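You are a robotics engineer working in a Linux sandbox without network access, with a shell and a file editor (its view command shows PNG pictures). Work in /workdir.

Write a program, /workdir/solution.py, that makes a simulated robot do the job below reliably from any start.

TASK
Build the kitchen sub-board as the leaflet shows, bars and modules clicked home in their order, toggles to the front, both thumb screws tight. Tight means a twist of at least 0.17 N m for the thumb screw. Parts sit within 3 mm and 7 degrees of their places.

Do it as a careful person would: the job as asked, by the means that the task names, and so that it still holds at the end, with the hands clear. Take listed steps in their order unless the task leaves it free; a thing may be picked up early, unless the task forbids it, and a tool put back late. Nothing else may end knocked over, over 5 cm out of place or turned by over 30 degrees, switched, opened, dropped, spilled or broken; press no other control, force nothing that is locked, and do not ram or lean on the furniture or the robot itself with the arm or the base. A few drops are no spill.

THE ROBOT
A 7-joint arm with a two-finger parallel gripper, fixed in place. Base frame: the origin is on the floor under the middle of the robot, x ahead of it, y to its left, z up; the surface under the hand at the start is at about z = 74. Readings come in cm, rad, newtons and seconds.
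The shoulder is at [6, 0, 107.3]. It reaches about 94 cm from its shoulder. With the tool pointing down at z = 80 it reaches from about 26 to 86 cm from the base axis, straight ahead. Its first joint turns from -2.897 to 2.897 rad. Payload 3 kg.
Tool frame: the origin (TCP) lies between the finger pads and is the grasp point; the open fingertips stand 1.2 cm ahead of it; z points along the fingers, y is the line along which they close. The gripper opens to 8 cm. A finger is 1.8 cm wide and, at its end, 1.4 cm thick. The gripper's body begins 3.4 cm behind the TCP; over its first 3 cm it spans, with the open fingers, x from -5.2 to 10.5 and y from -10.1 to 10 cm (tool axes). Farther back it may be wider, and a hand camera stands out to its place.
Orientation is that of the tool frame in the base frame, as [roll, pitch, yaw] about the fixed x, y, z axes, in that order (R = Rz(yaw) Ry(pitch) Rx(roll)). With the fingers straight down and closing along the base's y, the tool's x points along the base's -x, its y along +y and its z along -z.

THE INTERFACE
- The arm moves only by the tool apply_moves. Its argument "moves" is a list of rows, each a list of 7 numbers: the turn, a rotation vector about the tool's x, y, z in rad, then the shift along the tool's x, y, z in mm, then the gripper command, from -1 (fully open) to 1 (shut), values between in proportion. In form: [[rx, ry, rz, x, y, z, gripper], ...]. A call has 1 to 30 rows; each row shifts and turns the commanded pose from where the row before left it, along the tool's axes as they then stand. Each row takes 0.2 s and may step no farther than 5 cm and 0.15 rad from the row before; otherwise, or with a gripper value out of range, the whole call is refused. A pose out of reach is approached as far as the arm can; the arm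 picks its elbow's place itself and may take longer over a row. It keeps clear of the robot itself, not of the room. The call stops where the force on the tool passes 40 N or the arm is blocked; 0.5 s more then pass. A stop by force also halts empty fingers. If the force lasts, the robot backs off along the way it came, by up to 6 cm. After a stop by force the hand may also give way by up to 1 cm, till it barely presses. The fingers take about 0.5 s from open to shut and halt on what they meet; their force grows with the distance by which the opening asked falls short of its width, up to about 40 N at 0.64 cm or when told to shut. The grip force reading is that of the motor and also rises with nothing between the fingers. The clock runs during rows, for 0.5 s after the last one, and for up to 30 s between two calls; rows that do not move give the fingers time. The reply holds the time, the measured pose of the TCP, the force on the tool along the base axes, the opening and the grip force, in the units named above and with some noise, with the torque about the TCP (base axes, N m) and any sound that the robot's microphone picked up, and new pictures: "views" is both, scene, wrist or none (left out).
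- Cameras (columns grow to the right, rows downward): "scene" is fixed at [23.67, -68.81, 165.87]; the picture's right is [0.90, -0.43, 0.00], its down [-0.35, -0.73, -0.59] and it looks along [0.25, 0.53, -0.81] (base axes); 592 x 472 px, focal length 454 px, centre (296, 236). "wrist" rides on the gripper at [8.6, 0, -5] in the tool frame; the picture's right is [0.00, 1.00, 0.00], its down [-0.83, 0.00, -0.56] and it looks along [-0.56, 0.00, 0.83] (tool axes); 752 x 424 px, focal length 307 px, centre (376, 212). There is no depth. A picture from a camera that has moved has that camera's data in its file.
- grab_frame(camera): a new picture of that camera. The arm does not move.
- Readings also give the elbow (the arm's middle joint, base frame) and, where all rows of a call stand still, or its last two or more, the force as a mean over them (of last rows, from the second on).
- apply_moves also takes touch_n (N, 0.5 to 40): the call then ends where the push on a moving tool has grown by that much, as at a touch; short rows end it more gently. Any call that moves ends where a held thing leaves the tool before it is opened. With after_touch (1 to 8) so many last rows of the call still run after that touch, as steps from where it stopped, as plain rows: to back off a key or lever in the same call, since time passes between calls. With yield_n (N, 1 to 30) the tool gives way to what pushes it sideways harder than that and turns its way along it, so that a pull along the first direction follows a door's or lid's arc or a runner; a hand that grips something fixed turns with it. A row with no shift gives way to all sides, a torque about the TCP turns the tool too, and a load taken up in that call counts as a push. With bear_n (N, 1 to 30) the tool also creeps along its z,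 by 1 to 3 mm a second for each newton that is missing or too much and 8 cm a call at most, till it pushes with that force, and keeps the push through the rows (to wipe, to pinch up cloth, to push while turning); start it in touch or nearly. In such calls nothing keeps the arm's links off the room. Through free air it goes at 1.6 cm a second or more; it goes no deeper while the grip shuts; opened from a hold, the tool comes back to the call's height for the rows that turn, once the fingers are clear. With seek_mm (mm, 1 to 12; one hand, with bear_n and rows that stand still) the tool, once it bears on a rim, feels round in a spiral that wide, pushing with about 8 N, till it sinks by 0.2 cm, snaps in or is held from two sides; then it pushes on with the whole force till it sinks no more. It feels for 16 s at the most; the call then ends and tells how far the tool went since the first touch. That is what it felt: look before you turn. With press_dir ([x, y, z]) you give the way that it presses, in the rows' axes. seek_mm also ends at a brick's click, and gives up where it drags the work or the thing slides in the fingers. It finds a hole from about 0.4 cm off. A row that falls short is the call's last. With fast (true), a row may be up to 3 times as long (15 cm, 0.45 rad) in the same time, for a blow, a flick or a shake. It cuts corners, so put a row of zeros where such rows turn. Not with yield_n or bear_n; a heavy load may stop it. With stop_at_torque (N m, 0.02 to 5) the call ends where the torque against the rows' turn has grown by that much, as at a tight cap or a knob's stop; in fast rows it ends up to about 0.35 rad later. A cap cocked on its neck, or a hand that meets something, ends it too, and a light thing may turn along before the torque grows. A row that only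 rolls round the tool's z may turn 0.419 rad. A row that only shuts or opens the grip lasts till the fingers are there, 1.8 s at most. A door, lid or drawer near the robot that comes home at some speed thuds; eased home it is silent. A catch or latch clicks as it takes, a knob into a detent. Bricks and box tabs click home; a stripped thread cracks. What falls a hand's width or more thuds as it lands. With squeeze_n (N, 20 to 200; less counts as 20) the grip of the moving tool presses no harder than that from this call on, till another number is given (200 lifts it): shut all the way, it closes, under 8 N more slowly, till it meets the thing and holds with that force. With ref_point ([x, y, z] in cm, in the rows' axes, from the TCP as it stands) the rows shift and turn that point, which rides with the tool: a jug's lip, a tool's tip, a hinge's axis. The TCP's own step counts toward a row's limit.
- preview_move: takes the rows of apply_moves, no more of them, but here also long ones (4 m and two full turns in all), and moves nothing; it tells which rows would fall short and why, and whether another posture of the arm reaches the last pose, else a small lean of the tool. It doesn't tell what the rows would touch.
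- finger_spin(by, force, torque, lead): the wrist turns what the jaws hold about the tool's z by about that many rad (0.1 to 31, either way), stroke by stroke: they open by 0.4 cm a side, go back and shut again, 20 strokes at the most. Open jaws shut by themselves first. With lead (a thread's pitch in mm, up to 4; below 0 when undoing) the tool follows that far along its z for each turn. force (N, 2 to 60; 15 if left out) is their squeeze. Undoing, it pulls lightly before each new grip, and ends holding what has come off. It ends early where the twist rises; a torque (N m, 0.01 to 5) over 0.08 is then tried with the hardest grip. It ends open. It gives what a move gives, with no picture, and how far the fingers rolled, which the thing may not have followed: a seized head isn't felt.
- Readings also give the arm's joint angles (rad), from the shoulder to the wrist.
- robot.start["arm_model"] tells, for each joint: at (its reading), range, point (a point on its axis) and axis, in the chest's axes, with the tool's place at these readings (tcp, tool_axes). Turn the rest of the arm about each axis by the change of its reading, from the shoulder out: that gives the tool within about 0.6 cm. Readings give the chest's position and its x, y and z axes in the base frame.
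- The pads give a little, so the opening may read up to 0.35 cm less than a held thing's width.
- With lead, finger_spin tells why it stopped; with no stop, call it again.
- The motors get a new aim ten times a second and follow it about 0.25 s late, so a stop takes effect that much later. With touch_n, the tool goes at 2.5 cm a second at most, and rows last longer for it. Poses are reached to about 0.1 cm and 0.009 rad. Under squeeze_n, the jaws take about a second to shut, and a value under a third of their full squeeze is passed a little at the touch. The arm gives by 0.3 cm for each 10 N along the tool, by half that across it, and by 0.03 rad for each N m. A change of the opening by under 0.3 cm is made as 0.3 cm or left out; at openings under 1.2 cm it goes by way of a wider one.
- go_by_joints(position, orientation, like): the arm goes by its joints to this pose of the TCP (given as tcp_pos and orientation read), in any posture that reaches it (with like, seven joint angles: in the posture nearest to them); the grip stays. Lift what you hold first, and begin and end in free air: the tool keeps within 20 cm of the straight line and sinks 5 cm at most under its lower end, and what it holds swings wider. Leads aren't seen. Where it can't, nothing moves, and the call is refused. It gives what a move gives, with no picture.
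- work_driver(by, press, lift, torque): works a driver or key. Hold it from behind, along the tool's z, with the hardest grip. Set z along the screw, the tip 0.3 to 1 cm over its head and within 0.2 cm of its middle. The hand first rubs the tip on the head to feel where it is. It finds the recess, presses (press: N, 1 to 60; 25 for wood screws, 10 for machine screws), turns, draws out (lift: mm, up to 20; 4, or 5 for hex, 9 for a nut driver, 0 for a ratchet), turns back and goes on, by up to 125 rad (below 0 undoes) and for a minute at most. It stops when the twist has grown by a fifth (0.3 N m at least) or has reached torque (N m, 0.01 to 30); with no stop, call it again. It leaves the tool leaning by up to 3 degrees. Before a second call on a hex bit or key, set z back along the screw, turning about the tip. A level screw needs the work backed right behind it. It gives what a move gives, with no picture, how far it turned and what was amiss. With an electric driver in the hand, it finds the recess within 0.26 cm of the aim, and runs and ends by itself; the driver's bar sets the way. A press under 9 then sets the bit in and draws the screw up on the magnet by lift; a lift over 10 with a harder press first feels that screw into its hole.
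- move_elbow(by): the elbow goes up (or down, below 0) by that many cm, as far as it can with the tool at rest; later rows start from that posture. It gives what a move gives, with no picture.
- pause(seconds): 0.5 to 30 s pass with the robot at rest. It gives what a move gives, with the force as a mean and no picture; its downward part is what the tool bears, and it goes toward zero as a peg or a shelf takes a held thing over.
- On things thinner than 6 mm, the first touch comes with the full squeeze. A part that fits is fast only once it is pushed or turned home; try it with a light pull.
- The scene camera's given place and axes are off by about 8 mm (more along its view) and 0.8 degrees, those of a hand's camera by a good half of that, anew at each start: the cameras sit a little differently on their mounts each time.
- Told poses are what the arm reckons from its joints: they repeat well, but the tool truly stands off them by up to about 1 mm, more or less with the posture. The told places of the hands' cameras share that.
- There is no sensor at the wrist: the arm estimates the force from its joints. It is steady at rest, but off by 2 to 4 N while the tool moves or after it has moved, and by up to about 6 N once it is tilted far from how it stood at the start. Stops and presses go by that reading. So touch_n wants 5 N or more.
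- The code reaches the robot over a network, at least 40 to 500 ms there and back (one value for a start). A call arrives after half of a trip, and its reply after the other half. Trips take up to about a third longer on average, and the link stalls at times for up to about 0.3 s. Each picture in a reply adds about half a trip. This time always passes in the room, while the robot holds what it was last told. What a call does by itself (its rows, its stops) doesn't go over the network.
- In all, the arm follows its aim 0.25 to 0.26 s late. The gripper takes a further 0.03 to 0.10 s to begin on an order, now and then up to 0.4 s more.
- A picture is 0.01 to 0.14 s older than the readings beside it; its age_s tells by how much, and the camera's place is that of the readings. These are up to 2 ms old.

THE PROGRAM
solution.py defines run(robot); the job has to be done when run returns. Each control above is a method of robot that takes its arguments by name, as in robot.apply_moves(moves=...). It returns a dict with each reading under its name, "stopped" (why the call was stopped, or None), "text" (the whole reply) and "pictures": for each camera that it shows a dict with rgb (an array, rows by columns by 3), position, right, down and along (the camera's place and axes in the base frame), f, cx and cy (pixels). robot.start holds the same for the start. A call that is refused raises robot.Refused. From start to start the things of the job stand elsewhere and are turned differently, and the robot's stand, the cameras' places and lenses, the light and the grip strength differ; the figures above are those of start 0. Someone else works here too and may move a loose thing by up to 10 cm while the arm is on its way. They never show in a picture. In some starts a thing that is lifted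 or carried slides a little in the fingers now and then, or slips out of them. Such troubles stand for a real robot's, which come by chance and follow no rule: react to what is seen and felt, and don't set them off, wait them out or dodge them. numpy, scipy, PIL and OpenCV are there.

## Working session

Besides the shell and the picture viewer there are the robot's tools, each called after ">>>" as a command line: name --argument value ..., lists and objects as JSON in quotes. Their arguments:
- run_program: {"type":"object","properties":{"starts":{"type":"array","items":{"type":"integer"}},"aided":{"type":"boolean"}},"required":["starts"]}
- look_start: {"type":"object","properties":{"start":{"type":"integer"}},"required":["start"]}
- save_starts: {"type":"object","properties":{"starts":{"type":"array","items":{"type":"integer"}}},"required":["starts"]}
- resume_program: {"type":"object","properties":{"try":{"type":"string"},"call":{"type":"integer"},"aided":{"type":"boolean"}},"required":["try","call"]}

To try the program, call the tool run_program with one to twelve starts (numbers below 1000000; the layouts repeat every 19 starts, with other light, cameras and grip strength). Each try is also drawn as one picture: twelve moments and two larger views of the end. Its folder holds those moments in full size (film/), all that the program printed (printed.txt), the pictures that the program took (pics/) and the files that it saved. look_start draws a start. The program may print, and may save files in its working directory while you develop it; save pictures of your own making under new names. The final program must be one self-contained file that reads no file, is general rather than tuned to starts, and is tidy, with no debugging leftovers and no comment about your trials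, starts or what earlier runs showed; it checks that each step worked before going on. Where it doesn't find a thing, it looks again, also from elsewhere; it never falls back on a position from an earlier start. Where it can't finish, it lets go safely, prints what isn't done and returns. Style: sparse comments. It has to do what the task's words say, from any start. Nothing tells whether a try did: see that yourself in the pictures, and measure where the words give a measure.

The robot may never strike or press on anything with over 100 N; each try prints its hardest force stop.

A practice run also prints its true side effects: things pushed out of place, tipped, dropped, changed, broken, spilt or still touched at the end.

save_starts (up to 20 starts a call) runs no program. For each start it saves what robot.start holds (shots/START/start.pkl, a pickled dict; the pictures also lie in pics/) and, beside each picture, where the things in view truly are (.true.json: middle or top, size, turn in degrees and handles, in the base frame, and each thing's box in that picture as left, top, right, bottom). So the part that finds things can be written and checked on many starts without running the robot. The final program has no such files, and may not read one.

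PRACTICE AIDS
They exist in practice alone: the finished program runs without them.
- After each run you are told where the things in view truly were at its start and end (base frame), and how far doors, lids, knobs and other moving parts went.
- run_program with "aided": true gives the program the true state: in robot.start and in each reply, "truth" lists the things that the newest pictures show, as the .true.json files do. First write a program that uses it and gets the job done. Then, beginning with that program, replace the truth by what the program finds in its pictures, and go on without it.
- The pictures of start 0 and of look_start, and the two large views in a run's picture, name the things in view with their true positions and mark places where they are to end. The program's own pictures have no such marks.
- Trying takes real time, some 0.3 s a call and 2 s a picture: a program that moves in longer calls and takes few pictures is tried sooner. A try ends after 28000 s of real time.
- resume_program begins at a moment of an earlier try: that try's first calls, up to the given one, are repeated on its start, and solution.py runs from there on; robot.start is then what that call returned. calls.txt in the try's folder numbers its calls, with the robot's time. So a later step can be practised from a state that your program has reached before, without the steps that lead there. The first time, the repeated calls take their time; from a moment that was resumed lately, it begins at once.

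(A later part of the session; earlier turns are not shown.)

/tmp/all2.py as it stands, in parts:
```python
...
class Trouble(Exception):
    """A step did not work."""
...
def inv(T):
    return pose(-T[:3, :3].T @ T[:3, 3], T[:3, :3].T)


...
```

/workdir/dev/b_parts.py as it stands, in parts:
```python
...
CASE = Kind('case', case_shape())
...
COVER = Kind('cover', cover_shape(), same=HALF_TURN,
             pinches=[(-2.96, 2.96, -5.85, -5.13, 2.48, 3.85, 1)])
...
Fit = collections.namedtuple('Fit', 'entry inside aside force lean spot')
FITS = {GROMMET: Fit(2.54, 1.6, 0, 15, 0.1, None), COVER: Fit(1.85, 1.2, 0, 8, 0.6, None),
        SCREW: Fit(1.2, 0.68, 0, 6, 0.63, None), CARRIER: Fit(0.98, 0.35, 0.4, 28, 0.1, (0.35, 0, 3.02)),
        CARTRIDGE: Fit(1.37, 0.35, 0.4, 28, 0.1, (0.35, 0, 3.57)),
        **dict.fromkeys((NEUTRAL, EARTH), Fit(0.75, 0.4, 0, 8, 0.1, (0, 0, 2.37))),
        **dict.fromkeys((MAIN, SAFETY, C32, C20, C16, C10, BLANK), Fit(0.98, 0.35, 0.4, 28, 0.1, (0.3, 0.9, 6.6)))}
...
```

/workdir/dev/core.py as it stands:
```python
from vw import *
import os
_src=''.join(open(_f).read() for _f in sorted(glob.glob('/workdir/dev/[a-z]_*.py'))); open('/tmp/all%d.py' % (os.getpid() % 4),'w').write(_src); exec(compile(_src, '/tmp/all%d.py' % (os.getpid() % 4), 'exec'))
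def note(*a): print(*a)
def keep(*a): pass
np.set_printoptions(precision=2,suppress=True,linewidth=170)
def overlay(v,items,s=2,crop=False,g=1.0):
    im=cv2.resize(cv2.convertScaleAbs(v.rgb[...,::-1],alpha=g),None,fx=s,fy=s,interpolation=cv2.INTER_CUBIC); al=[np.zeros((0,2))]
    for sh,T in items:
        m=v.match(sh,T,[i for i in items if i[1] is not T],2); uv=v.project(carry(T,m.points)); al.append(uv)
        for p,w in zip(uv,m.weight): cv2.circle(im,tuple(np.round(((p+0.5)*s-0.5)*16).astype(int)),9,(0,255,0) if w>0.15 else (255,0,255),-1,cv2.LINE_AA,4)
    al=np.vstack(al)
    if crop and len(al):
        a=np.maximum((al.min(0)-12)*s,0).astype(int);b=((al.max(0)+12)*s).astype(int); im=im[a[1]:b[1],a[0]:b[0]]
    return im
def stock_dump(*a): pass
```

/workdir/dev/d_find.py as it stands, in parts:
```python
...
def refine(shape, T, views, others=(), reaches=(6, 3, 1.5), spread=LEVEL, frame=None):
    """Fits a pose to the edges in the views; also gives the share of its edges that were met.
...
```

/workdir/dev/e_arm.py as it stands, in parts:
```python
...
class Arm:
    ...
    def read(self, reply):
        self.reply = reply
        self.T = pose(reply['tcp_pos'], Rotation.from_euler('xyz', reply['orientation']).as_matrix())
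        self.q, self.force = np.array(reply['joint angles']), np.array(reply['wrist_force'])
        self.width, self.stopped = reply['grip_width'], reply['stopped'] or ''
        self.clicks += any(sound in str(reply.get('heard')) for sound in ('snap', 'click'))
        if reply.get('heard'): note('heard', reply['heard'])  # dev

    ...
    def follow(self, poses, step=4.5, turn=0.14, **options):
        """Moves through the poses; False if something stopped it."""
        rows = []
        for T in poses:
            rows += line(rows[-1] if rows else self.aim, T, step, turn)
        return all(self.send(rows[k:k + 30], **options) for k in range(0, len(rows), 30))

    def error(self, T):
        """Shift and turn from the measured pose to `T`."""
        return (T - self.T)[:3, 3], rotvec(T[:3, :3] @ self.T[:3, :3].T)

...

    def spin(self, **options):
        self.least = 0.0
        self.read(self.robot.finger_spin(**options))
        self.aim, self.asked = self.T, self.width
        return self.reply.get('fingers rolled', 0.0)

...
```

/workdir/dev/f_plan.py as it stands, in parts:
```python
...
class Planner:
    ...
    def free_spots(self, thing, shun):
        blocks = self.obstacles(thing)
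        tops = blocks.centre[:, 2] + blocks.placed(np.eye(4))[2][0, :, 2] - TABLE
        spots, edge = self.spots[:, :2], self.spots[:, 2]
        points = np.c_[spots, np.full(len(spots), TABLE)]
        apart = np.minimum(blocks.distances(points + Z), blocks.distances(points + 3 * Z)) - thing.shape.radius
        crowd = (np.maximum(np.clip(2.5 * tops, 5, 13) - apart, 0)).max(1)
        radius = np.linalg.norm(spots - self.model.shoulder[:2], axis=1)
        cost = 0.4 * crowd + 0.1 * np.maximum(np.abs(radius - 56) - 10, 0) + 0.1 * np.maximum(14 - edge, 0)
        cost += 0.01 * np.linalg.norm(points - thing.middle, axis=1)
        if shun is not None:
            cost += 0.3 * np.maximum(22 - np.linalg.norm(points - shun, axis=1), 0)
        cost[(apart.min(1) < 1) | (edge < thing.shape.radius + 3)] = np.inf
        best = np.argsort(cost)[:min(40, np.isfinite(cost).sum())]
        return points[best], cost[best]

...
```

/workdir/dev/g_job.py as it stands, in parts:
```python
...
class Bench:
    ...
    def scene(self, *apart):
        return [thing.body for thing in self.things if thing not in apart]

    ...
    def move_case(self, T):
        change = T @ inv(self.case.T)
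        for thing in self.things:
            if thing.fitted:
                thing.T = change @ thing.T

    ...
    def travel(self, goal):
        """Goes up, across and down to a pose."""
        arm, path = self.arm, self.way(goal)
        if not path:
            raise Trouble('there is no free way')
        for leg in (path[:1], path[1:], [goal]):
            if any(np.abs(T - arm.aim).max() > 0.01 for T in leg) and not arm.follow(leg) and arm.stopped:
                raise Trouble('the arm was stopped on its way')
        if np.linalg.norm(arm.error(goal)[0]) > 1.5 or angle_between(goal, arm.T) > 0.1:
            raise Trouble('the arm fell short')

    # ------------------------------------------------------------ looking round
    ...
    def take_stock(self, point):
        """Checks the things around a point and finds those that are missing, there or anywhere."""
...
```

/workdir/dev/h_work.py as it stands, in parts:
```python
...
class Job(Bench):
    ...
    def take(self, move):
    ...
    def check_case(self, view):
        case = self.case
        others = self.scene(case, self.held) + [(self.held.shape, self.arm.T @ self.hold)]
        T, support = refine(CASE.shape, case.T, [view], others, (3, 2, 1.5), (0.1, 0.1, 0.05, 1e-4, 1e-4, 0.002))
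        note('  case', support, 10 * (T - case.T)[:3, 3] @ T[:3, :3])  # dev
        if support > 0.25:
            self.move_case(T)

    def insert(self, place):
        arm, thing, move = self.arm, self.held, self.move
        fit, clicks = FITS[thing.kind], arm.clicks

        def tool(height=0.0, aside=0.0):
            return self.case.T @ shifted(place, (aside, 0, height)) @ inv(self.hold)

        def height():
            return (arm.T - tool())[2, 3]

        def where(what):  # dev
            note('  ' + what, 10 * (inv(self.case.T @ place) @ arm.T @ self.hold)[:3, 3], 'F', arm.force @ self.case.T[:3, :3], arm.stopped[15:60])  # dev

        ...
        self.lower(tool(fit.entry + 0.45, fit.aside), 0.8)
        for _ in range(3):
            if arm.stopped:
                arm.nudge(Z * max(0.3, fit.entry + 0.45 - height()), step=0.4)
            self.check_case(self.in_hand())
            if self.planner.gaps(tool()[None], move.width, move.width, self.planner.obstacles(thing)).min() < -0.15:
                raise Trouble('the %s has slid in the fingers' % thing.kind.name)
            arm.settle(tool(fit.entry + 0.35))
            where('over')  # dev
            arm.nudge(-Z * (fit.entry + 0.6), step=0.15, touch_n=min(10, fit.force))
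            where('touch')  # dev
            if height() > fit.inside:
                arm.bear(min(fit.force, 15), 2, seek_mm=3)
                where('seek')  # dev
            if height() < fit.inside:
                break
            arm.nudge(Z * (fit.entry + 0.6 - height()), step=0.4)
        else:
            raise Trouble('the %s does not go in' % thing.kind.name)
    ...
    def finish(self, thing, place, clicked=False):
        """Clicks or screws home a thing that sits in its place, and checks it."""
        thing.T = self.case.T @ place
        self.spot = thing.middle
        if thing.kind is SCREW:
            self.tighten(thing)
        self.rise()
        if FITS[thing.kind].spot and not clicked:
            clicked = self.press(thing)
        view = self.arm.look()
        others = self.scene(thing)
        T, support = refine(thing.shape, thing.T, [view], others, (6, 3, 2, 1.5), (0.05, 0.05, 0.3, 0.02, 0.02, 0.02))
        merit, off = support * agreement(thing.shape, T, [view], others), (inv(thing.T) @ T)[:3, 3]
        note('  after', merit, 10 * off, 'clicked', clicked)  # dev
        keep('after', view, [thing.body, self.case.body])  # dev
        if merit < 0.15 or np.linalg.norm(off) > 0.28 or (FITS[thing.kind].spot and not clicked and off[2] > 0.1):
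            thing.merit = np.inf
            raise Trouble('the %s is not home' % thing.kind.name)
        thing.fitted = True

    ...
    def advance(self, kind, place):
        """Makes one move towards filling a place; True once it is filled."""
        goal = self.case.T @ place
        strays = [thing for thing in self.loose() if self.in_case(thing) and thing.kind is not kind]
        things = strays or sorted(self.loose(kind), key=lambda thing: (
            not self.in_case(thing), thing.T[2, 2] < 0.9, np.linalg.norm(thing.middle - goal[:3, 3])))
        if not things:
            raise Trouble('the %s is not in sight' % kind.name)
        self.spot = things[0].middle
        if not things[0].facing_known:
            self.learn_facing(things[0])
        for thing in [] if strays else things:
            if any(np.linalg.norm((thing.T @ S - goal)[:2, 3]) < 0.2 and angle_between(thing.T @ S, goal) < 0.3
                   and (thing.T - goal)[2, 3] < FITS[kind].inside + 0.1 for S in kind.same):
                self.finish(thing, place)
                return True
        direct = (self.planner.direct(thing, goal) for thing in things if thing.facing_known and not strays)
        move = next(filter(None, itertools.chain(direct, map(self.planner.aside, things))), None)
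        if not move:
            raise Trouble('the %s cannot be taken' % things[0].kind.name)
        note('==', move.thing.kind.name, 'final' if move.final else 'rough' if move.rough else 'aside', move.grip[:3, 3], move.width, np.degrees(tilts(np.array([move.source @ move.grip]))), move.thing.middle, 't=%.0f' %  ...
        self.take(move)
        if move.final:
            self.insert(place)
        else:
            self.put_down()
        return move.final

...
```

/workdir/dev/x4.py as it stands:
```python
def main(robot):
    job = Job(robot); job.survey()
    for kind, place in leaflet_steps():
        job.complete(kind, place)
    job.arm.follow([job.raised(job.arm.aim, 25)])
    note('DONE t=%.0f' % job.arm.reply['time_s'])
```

View /workdir/runs/022_start0/film.png

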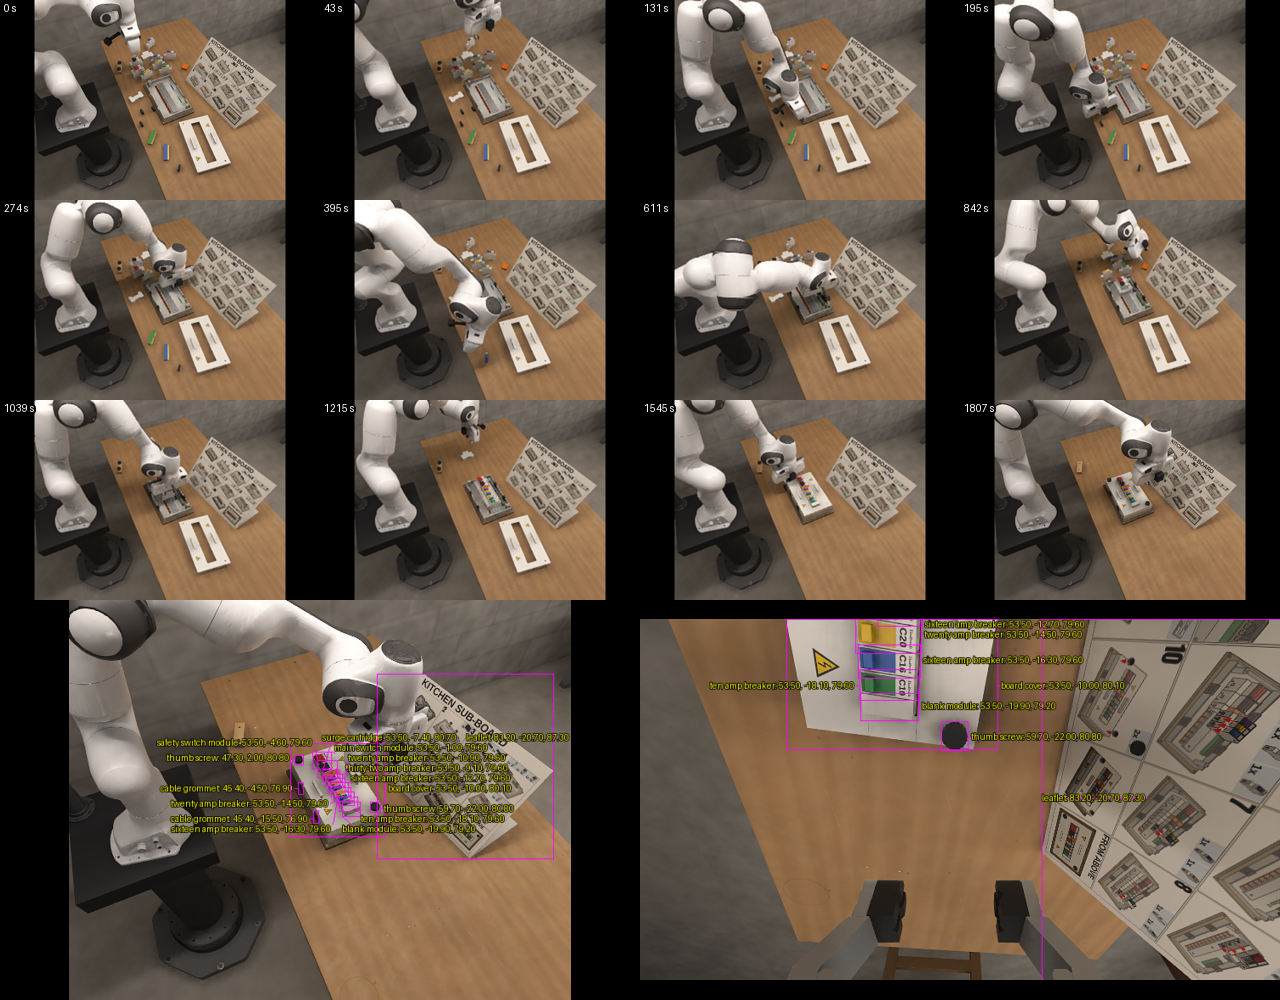

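```bash
cd /workdir
grep -v -E "relook|width|over|  case" runs/022*/printed.txt | cut -c1-125 | sed 's/: the force on the tool.*//' | head -230
```

```text
41 case 0.81 [ 53.48 -10.01  74.01] [ 0.39 -0.07 -1.05] 14 5
41 found 23 [0.   0.   0.68 0.58 0.68 0.67 0.6  0.71 0.7  0.65 0.69 0.8  0.56 0.61 0.84 0.74 0.62 0.52 0.5  0.43 0.6  0.6  0.
41 == grommet final [0.   1.11 1.88] 2.86 [0.04] [ 42.89 -13.93  75.25] t=92
52   in hand 0.76 0.76 [-0.62 -0.   -0.44] [-0.  -0.1  0. ]
55   in hand 0.47 0.47 [-0.5  -0.02 -0.  ] [-0.01 -1.52  0.01]
61   touch [-0.84 -0.12 21.39] F [-0.9  0.4  1.4] 9
62   seek [-0.15  0.51  0.51] F [-0.8 -0.2  1.3] 2: it sank and bears again, or is held from t
63   press [-0.18  0.51  0.11] F [-1.   -4.51 15.3 ] 
67   after 0.87 [-0.01 -0.28  0.06] clicked False
67 == grommet final [0.   0.   1.66] 0.98 [0.04] [ 36.38 -13.13  75.26] t=172
80   in hand 0.60 0.60 [-1.17 -0.05 -0.11] [-0.    0.71 -0.01]
83   in hand 0.59 0.59 [-1.   -0.06 -0.15] [-0.01  0.72 -0.01]
89   touch [-0.41 -0.65 -0.46] F [-0.5  0.7  3.8] 
90   press [-0.4   0.48 -0.36] F [-1.6  -2.21 14.3 ] 
94   after 0.74 [-0.17  0.17 -0.23] clicked False
94 == grommet final [0.   0.   1.66] 0.98 [0.04] [ 33.3  -20.13  75.26] t=232
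106   in hand 0.60 0.60 [-0.49 -0.    0.07] [-0.   -0.36 -0.01]
109   in hand 0.64 0.64 [-0.42 -0.02  0.04] [-0.02 -0.29  0.  ]
115   touch [-0.18  0.27 21.19] F [0.2 0.1 1. ] 7
116   seek [ 0.17 -0.29  0.49] F [0.9 0.6 2.8] 2: it sank and bears again, or is held from t
117   press [0.17 0.64 0.19] F [ 0.4  -4.31 15.7 ] 
121   after 0.70 [ 0.08 -0.26  0.63] clicked False
121 == grommet final [0.   0.   1.66] 0.98 [0.04] [ 41.1  -49.05  75.26] t=284
134   in hand 0.58 0.58 [-0.36  0.02  0.05] [-0.02 -0.37 -0.01]
137   in hand 0.62 0.62 [-0.37  0.    0.  ] [-0.01 -0.74 -0.02]
140   touch [0.48 0.14 0.12] F [1.1  0.69 7.  ] 
141   press [0.51 0.27 0.02] F [ 0.4  -2.61 13.8 ] 
145   after 0.68 [ 0.01 -0.01 -0.57] clicked False
145 == neutral bar aside [ 0.   -0.92  1.18] 2.36 [29.97] [ 38.98 -39.57  74.72] t=338
160   in hand 0.78 0.78 [0.18 0.11 0.22] [0.   0.01 0.05]
165   down [0.05 0.22 0.53] [-1.5 -1.   2.9] True [ 36.87 -44.11  77.99]
167 == neutral bar aside [0.   0.   1.92] 1.38 [60.] [ 37.32 -43.02  77.99] t=387
182   in hand 0.43 0.43 [ 0.24 -0.05  0.  ] [-0.01  0.01 -0.02]
186   down [-0.65  0.37  0.48] [-0.5  0.3  1. ] True [ 37.32 -43.02  74.  ]
188 == neutral bar final [2.68 0.   3.14] 0.82 [0.] [ 37.32 -43.02  75.18] t=435
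200   in hand 0.40 0.40 [-0.13  0.04  0.12] [-0.01  0.28  0.02]
204   in hand 0.31 0.31 [ 0.07 -0.04 -0.03] [ 0.01  0.01 -0.  ]
208   touch [-0.16 -0.06  1.56] F [ 0.3 -0.4  2.2] 9
215 heard snap
215   tip 27 [-0.21  0.08 -0.35] [-9.   0.4 28.2]
218   after 0.30 [ 0.06 -0.02  0.26] clicked True
218 == earth bar aside [ 0.   -0.92  1.18] 2.36 [29.97] [ 35.71 -29.48  74.72] t=492
231   in hand 0.14 0.73 [-1.13  0.01  4.13] [-0.01 -0.39  0.02]
235   down [-0.24 -0.39 -0.71] [-2.8 -0.4  2.5] True [44.88 44.69 77.99]
237 == earth bar aside [0.   0.   1.92] 1.38 [60.] [44.43 45.78 77.99] t=533
249   in hand 0.63 0.63 [0.23 0.06 0.06] [ 0.01 -0.16  0.02]
256   down [-0.62 -0.29  0.85] [-0.7  0.3  2.4] True [44.43 45.78 74.  ]
258 == earth bar final [-2.68  0.    3.14] 0.82 [0.] [44.43 45.78 75.18] t=573
271   in hand 0.45 0.45 [ 0.27 -0.01 -0.62] [ 0.02  0.16 -0.05]
275   in hand 0.35 0.35 [-0.    0.02 -0.03] [-0.01 -0.44  0.05]
279   touch [-0.41  0.06  2.05] F [ 0.1 -0.4  2.3] 9
287 heard snap
287   tip 27 [ 0.36 -0.85 -0.92] [-8.  -0.8 26.4]
290   after 0.41 [-0.02 -0.   -0.02] clicked True
290 == main switch final [0.   0.   5.78] 4.48 [0.04] [44.67 15.3  77.69] t=634
301   in hand 0.63 0.63 [-0.11 -0.05  0.05] [0.01 0.18 0.03]
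305   in hand 0.58 0.58 [ 0.08  0.   -0.04] [-0.02 -0.01  0.02]
309   touch [-0.29 -0.06  1.07] F [-0.2 -1.   5.7] 
310 heard snap
310   press [-0.26 -0.16 -0.03] F [ 1.2  -7.32 28.5 ] 
314   after 0.64 [-0.19 -0.19  0.25] clicked True
314 == safety switch final [0.   0.   5.78] 4.48 [0.04] [46.08 22.75 77.69] t=679
325   in hand 0.70 0.70 [ 0.5  -0.03  0.04] [ 0.01 -0.63 -0.04]
329   in hand 0.68 0.68 [ 0.1  -0.   -0.07] [-0.01 -0.03 -0.03]
335   touch [-0.38  0.06  1.39] F [ 0.3 -1.1  0.4] 11
336 heard snap
336   press [ 0.04 -0.12  0.29] F [ 1.9  -7.12 26.1 ] 
340   after 0.63 [ 0.1  -0.03 -0.08] clicked True
342   facing -0.00 [-0.98 -0.2   0.   -0.2   0.98 -0.  ]
345   facing 0.31 [ 0.98  0.19 -0.   -0.19  0.98 -0.  ]
345 == surge carrier aside [ 1.01 -3.18  4.66] 1.81 [45.01] [36.94 -1.98 74.89] t=742
357   in hand 0.51 0.51 [-0.28 -0.06 -0.18] [ 0.04 -0.02 -0.04]
362   down [ 0.84 -0.32  0.38] [-0.6  0.5  2.2] True [44.43 45.78 74.  ]
364 == surge carrier final [ 0.51 -3.18  4.5 ] 1.81 [0.] [44.43 45.78 76.19] t=786
376   in hand 0.64 0.64 [-0.53 -0.04  0.02] [ 0.1   0.58 -0.08]
380   in hand 0.45 0.45 [-0.01  0.02 -0.01] [-0.01  0.01  0.01]
383   touch [0.06 0.42 1.48] F [-0.5  0.9  1.3] 11
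384 heard snap
384   press [ 0.12 -0.08 -0.07] F [-1.8  -9.02 27.2 ] 
388   after 0.43 [-0.12 -0.12  0.28] clicked True
391   facing 0.14 [-0.75 -0.67  0.   -0.67  0.75  0.  ]
391 == surge cartridge aside [-1.24  0.    2.94] 4.48 [29.99] [75.12  8.2  74.83] t=838
403   in hand 0.83 0.83 [-1.11 -0.04  1.15] [ 0.01  3.8  -0.01]
408   down [-0.25 -0.09 -0.11] [-2.1  0.4  2.5] True [44.43 40.98 74.  ]
414   facing 0.57 [-0.38  0.92 -0.    0.    0.    1.  ]
414 == surge cartridge final [0.5  0.   2.94] 4.48 [0.] [44.46 40.99 75.78] t=890
427   in hand 0.72 0.72 [-0.16 -0.05 -0.01] [ 0.01  0.56 -0.  ]
431   in hand 0.77 0.77 [ 0.06  0.03 -0.05] [-0.03 -0.01 -0.  ]
436   touch [-0.37  0.29  5.36] F [-0.3  0.2  2.2] 12
437   seek [-0.69  0.24  5.25] F [-0.3 -0.2  4.6] 2: it sank and bears again, or is held from t
439   in hand 0.78 0.78 [-0.1  -0.01  0.09] [ 0.01  0.04 -0.02]
442   touch [0.14 0.22 5.32] F [-0.8 -0.9  1.9] 13
443   seek [ 3.88 -0.33 -0.27] F [-1.7  0.6  2.6] 2: it sank and bears again, or is held from t
444   press [ 3.95 -0.03 -0.37] F [-3.2  -7.11 27.  ] 
452   tip 27 [ 0.21 -0.12 -0.39] [-7.1  0.3 27.3]
453   tip 30 [ 0.21 -0.12 -0.29] [-8.   0.4 29.7]
456   after 0.25 [ 0.1  -0.29 -0.8 ] clicked False
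456 == 32 A breaker final [0.51 0.   5.78] 4.48 [0.04] [69.59 20.04 77.68] t=971
469   in hand 0.56 0.56 [ 0.42 -0.08  0.14] [ 0.05 -0.49 -0.02]
472   in hand 0.53 0.53 [ 0.18  0.05 -0.09] [ 0.02 -0.22 -0.02]
473 heard snap
478   touch [0.78 0.58 7.47] F [ 4.   0.9 -1. ] 8
479 heard snap
479   seek [-0.28 -0.21  0.05] F [ 0.1 -0.6  1.1] 2: it sank and bears again, or is held from t
480   press [-0.4  -0.11  0.06] F [ -2.1  -10.82  28.89] 
484   after 0.58 [-0.11  0.18  0.59] clicked True
484 == 20 A breaker final [0.51 0.   5.78] 4.48 [0.04] [48.49 10.12 77.69] t=1018
495   in hand 0.62 0.62 [ 0.46  0.01 -0.01] [ 0.01 -0.69 -0.02]
498   in hand 0.56 0.56 [-0.13  0.01  0.09] [-0.01  0.01 -0.02]
503   touch [-0.24  0.26  0.92] F [-0.2 -2.8  8.7] 
504 heard snap
504   press [-0.34 -0.44  0.15] F [  0.19 -10.02  28.99] 
508   after 0.54 [ 0.03 -0.22  0.25] clicked True
508 == 16 A breaker final [0.51 0.   5.78] 4.48 [0.04] [59.79 20.   77.68] t=1055
520   in hand 0.67 0.67 [ 0.19 -0.06  0.31] [ 0.   -0.72  0.02]
523   in hand 0.64 0.64 [-0.48  0.03 -0.25] [0.05 0.82 0.01]
526   touch [ 0.42 -0.05  1.3 ] F [-1.  -0.5  2.4] 11
527 heard snap
527   press [-0.39 -0.26  0.41] F [-3.79 -8.72 28.4 ] 
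531   after 0.55 [-0.05 -0.36  0.19] clicked True
531 == 20 A breaker final [0.51 0.   5.78] 4.48 [0.04] [58.99 15.4  77.69] t=1093
544   in hand 0.67 0.67 [-0.17  0.02 -0.04] [-0.05  0.02  0.  ]
547   in hand 0.62 0.62 [-0.07 -0.02  0.03] [-0.    0.09  0.01]
551   touch [0.18 0.62 1.05] F [ 0.1 -1.7  7.7] 
552 heard snap
552   press [0.04 0.5  0.15] F [-2.2  -8.92 28.1 ] 
556   after 0.58 [0.08 0.3  0.57] clicked True
556 == 16 A breaker final [0.51 0.   5.78] 4.48 [0.04] [62.57 37.83 77.68] t=1132
568   in hand 0.77 0.77 [-0.32 -0.01 -0.06] [ 0.    0.24 -0.02]
571   in hand 0.72 0.72 [-0.02  0.01  0.01] [ 0.02  0.04 -0.01]
576   touch [0.37 0.19 1.03] F [-0.3  0.3  7.2] 
577 heard snap
577   press [-0.   -0.08  0.05] F [-4.09 -8.22 25.3 ] 
581   after 0.58 [0.22 0.19 0.38] clicked True
581 == 10 A breaker final [0.51 0.   5.78] 4.48 [0.04] [60.98  8.93 77.69] t=1174
593   in hand 0.66 0.66 [0.59 0.02 0.18] [-0.01 -0.83 -0.  ]
596   in hand 0.58 0.58 [-0.08  0.02  0.08] [ 0.01  0.13 -0.02]
598   touch [ 0.1  -0.24  1.29] F [0.9 0.1 2.9] 11
599 heard snap
599   press [0.41 0.01 0.21] F [-2.7  -6.61 26.8 ] 
603   after 0.56 [-0.12 -0.05  0.26] clicked True
605   facing 0.39 [ 1.    0.06 -0.   -0.06  1.   -0.  ]
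605 == blank module aside [1.01 0.   6.06] 4.48 [45.01] [56.13 29.37 74.87] t=1216
617   in hand 0.73 0.73 [0.12 0.04 0.34] [-0.01 -0.42 -0.01]
620   down [-0.24  0.07 -0.17] [-1.9  0.4  6.3] False [61.25 26.6  74.  ]
622 == blank module final [0.51 0.   5.78] 4.48 [0.] [61.25 26.6  77.3 ] t=1255
633   in hand 0.78 0.78 [-0.61  0.06 -0.15] [-0.03  0.28 -0.01]
636   in hand 0.57 0.57 [-0.11 -0.01  0.06] [-0.    0.17  0.01]
640   touch [0.23 0.13 1.5 ] F [-0.3  0.4  1.2] 11
641 heard snap
641   press [ 0.14 -0.18  0.09] F [ -4.41 -10.71  29.39] 
645   after 0.52 [-0.06 -0.27  0.53] clicked True
655   in hand 0.40 0.40 [ 0.8  -0.11  0.26] [ 0.08  0.01 -0.07]
658   in hand 0.41 0.41 [ 0.48 -0.07 -0.18] [-0.05  0.2  -0.04]
660   touch [-0.25  0.4   0.47] F [ 0.3 -0.3  3.4] 17
663   after 0.52 [ 0.02 -0.05  0.38] clicked False
663 == thumb screw final [-0.24  0.    3.08] 2.44 [0.04] [34.24 23.05 76.11] t=1332
675   in hand 0.34 0.34 [1.22 0.02 0.44] [ 0.    0.94 -0.  ]
678   in hand 0.34 0.34 [-0.   -0.    0.05] [ 0.01 -0.2  -0.  ]
681   touch [-0.22  0.37 13.44] F [-0.5  0.7  1.3] 4
682   seek [-2.02 -0.46  5.94] F [-0.6  0.3  2. ] 2: it sank and bears again, or is held from t
687   spin 15.88 [-0.12  0.41 -2.6 ] 
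688   spin 15.71 [-0.22  0.31 -5.  ] 
689   spin 6.14 [-0.22  0.51 -5.3 ] the twist at the wrist rose to the torque asked for
690   check 0.04 the twist at the wrist rose to the torque asked for
692   after 0.68 [-0.1  -0.22 -0.12] clicked False
692 == thumb screw final [0.24 0.   3.08] 2.44 [0.04] [36.26 28.27 76.11] t=1558
702 heard thud
702 TROUBLE it slipped out of the fingers [46.23 21.3  88.23] t=1577
713 add thumb screw 0.58 [45.   22.51 75.3 ] [-0.  0.  1.]
713 == thumb screw final [-0.24  0.    2.8 ] 2.44 [0.] [45.   22.51 75.3 ] t=1598
723   in hand 0.48 0.48 [-0.36 -0.01  0.04] [-0.   -0.12  0.  ]
726   in hand 0.48 0.48 [-0.04 -0.02  0.04] [ 0.   -0.05  0.  ]
732   touch [-0.46  0.72  5.3 ] F [ 1.1 -0.2  1.5] 9
734   spin 16.93 [ 0.59  0.56 -1.81] 
735   spin 15.71 [ 0.59  0.56 -3.71] 
736   spin 5.45 [ 0.49  0.66 -4.31] the twist at the wrist rose to the torque asked for
737   check 0.04 the twist at the wrist rose to the torque asked for
739   after 0.70 [-0.12  0.47 -0.3 ] clicked False
740 DONE t=1807
740 real 788s
```

```bash
cd /workdir/dev; export OMP_NUM_THREADS=1 OPENBLAS_NUM_THREADS=1; python sv.py 022 0388_after,0414_facing,0431_hand,0456_after,0484_after,0403_hand 75 3 raw; grep -h -E "^(43[0-9]|44[0-9]) " ../runs/022*/printed.txt | cut -c1-150
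```

```text
431   in hand 0.77 0.77 [ 0.06  0.03 -0.05] [-0.03 -0.01 -0.  ]
431   case 0.73 [-0.06 -0.07  0.15]
435   over [-0.07  0.08 16.96] F [ 0.4 -0.4 -0.6] 
436   touch [-0.37  0.29  5.36] F [-0.3  0.2  2.2] 12: the force on the tool changed by as much 
437   seek [-0.69  0.24  5.25] F [-0.3 -0.2  4.6] 2: it sank and bears again, or is held from t
439   in hand 0.78 0.78 [-0.1  -0.01  0.09] [ 0.01  0.04 -0.02]
439   case 0.74 [-0.15  0.04  0.07]
441   over [-0.26  0.01 17.42] F [0.3 1.7 0.8] 
442   touch [0.14 0.22 5.32] F [-0.8 -0.9  1.9] 13: the force on the tool changed by as much 
443   seek [ 3.88 -0.33 -0.27] F [-1.7  0.6  2.6] 2: it sank and bears again, or is held from t
444   press [ 3.95 -0.03 -0.37] F [-3.2  -7.11 27.  ] 
```

View /workdir/v/t.png

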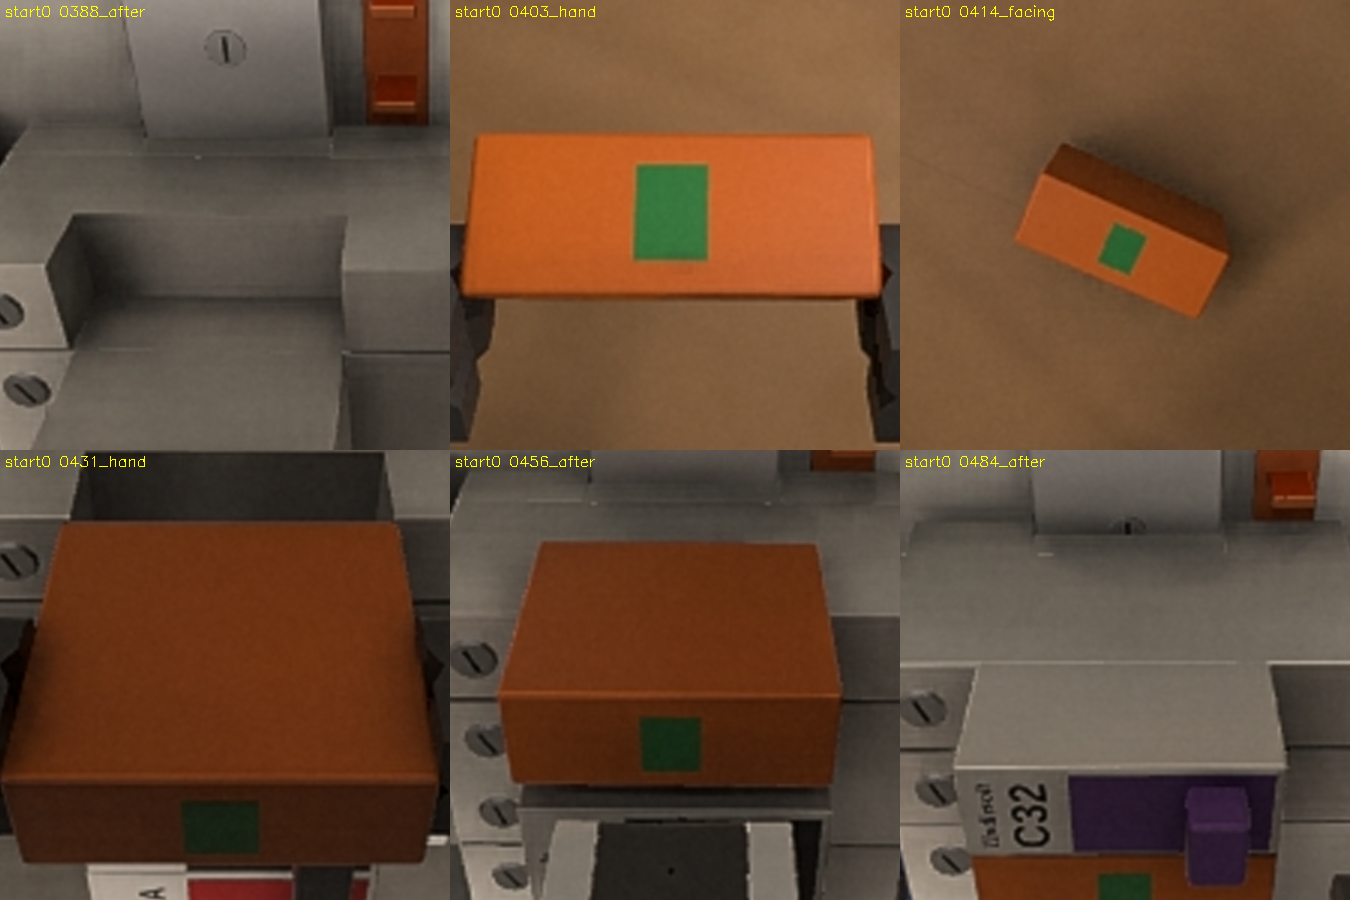

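```bash
cd /workdir/dev; python - <<'E'
def sub(f, *pairs):
    s = open(f).read()
    for a, b in pairs:
        assert a in s, (f, a)
        s = s.replace(a, b)
    open(f, 'w').write(s)
open('ed.py', 'w').write('''def sub(f, *pairs):
    s = open(f).read()
    for a, b in pairs:
        assert a in s, (f, a)
        s = s.replace(a, b)
    open(f, 'w').write(s)
''')
sub('b_parts.py', ("CARTRIDGE: Fit(1.37, 0.35,", "CARTRIDGE: Fit(1.37, 0.9,"))
sub('f_plan.py', ("cost += 0.01 * np.linalg.norm(points - thing.middle, axis=1)", "cost += 0.03 * np.linalg.norm(points - thing.middle, axis=1)"))
sub('h_work.py', ('''        case = self.case
        others = self.scene(case, self.held) + [(self.held.shape, self.arm.T @ self.hold)]
        T, support = refine(CASE.shape, case.T, [view], others, (3, 2, 1.5), (0.1, 0.1, 0.05, 1e-4, 1e-4, 0.002))
''', '''        """Corrects the case's pose by a picture taken right over the place of work."""
        case = next((thing for thing in self.things if thing.fitted and thing.kind is COVER), self.case)
        others = self.scene(case, self.held) + [(self.held.shape, self.arm.T @ self.hold)]
        T, support = refine(case.shape, case.T, [view], others, (3, 2, 1.5), (0.1, 0.1, 0.05, 1e-4, 1e-4, 0.002))
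'''), ('''        if support > 0.25:
            self.move_case(T)''', '''        if support > 0.25 and self.held.kind is not COVER:
            self.move_case(T @ inv(case.T) @ self.case.T)'''),
("        fit, clicks = FITS[thing.kind], arm.clicks\n", "        fit = FITS[thing.kind]\n"),
("            where('over')  # dev\n", "            where('over')  # dev\n            clicks = arm.clicks\n"),
("(0.05, 0.05, 0.3, 0.02, 0.02, 0.02))", "(0.15, 0.15, 0.3, 0.02, 0.02, 0.02))"),
("'t=%.0f' % self.arm.reply['time_s'])  # dev\n        self.take(move)", "'t=%.0f' % self.arm.reply['time_s'], 'q3 %.2f elbow %.0f' % (self.arm.q[2], self.arm.reply['elbow'][2]))  # dev\n        self.take(move)"))
sub('g_job.py', ('''        for leg in (path[:1], path[1:], [goal]):
            if any(np.abs(T - arm.aim).max() > 0.01 for T in leg) and not arm.follow(leg) and arm.stopped:
                raise Trouble('the arm was stopped on its way')
''', '''        for leg in (path[:1], path[1:], [goal]):
            if any(np.abs(T - arm.aim).max() > 0.01 for T in leg) and not arm.follow(leg) and arm.stopped:
                raise Trouble('the arm was stopped on its way')
            if abs(arm.q[2]) > 0.4 and not self.held:
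                arm.lift_elbow()
'''))
sub('e_arm.py', ('''    def spin(self, **options):''', '''    def lift_elbow(self):
        before = self.q.copy(), self.reply['elbow'], self.reply['time_s']  # dev
        self.read(self.robot.move_elbow(by=15))
        note('  elbow', before[0], self.q, before[1], self.reply['elbow'], self.reply['time_s'] - before[2], self.error(self.aim)[0])  # dev

    def spin(self, **options):'''))
E
./mk.sh x4.py
```

```text
(no output)
```

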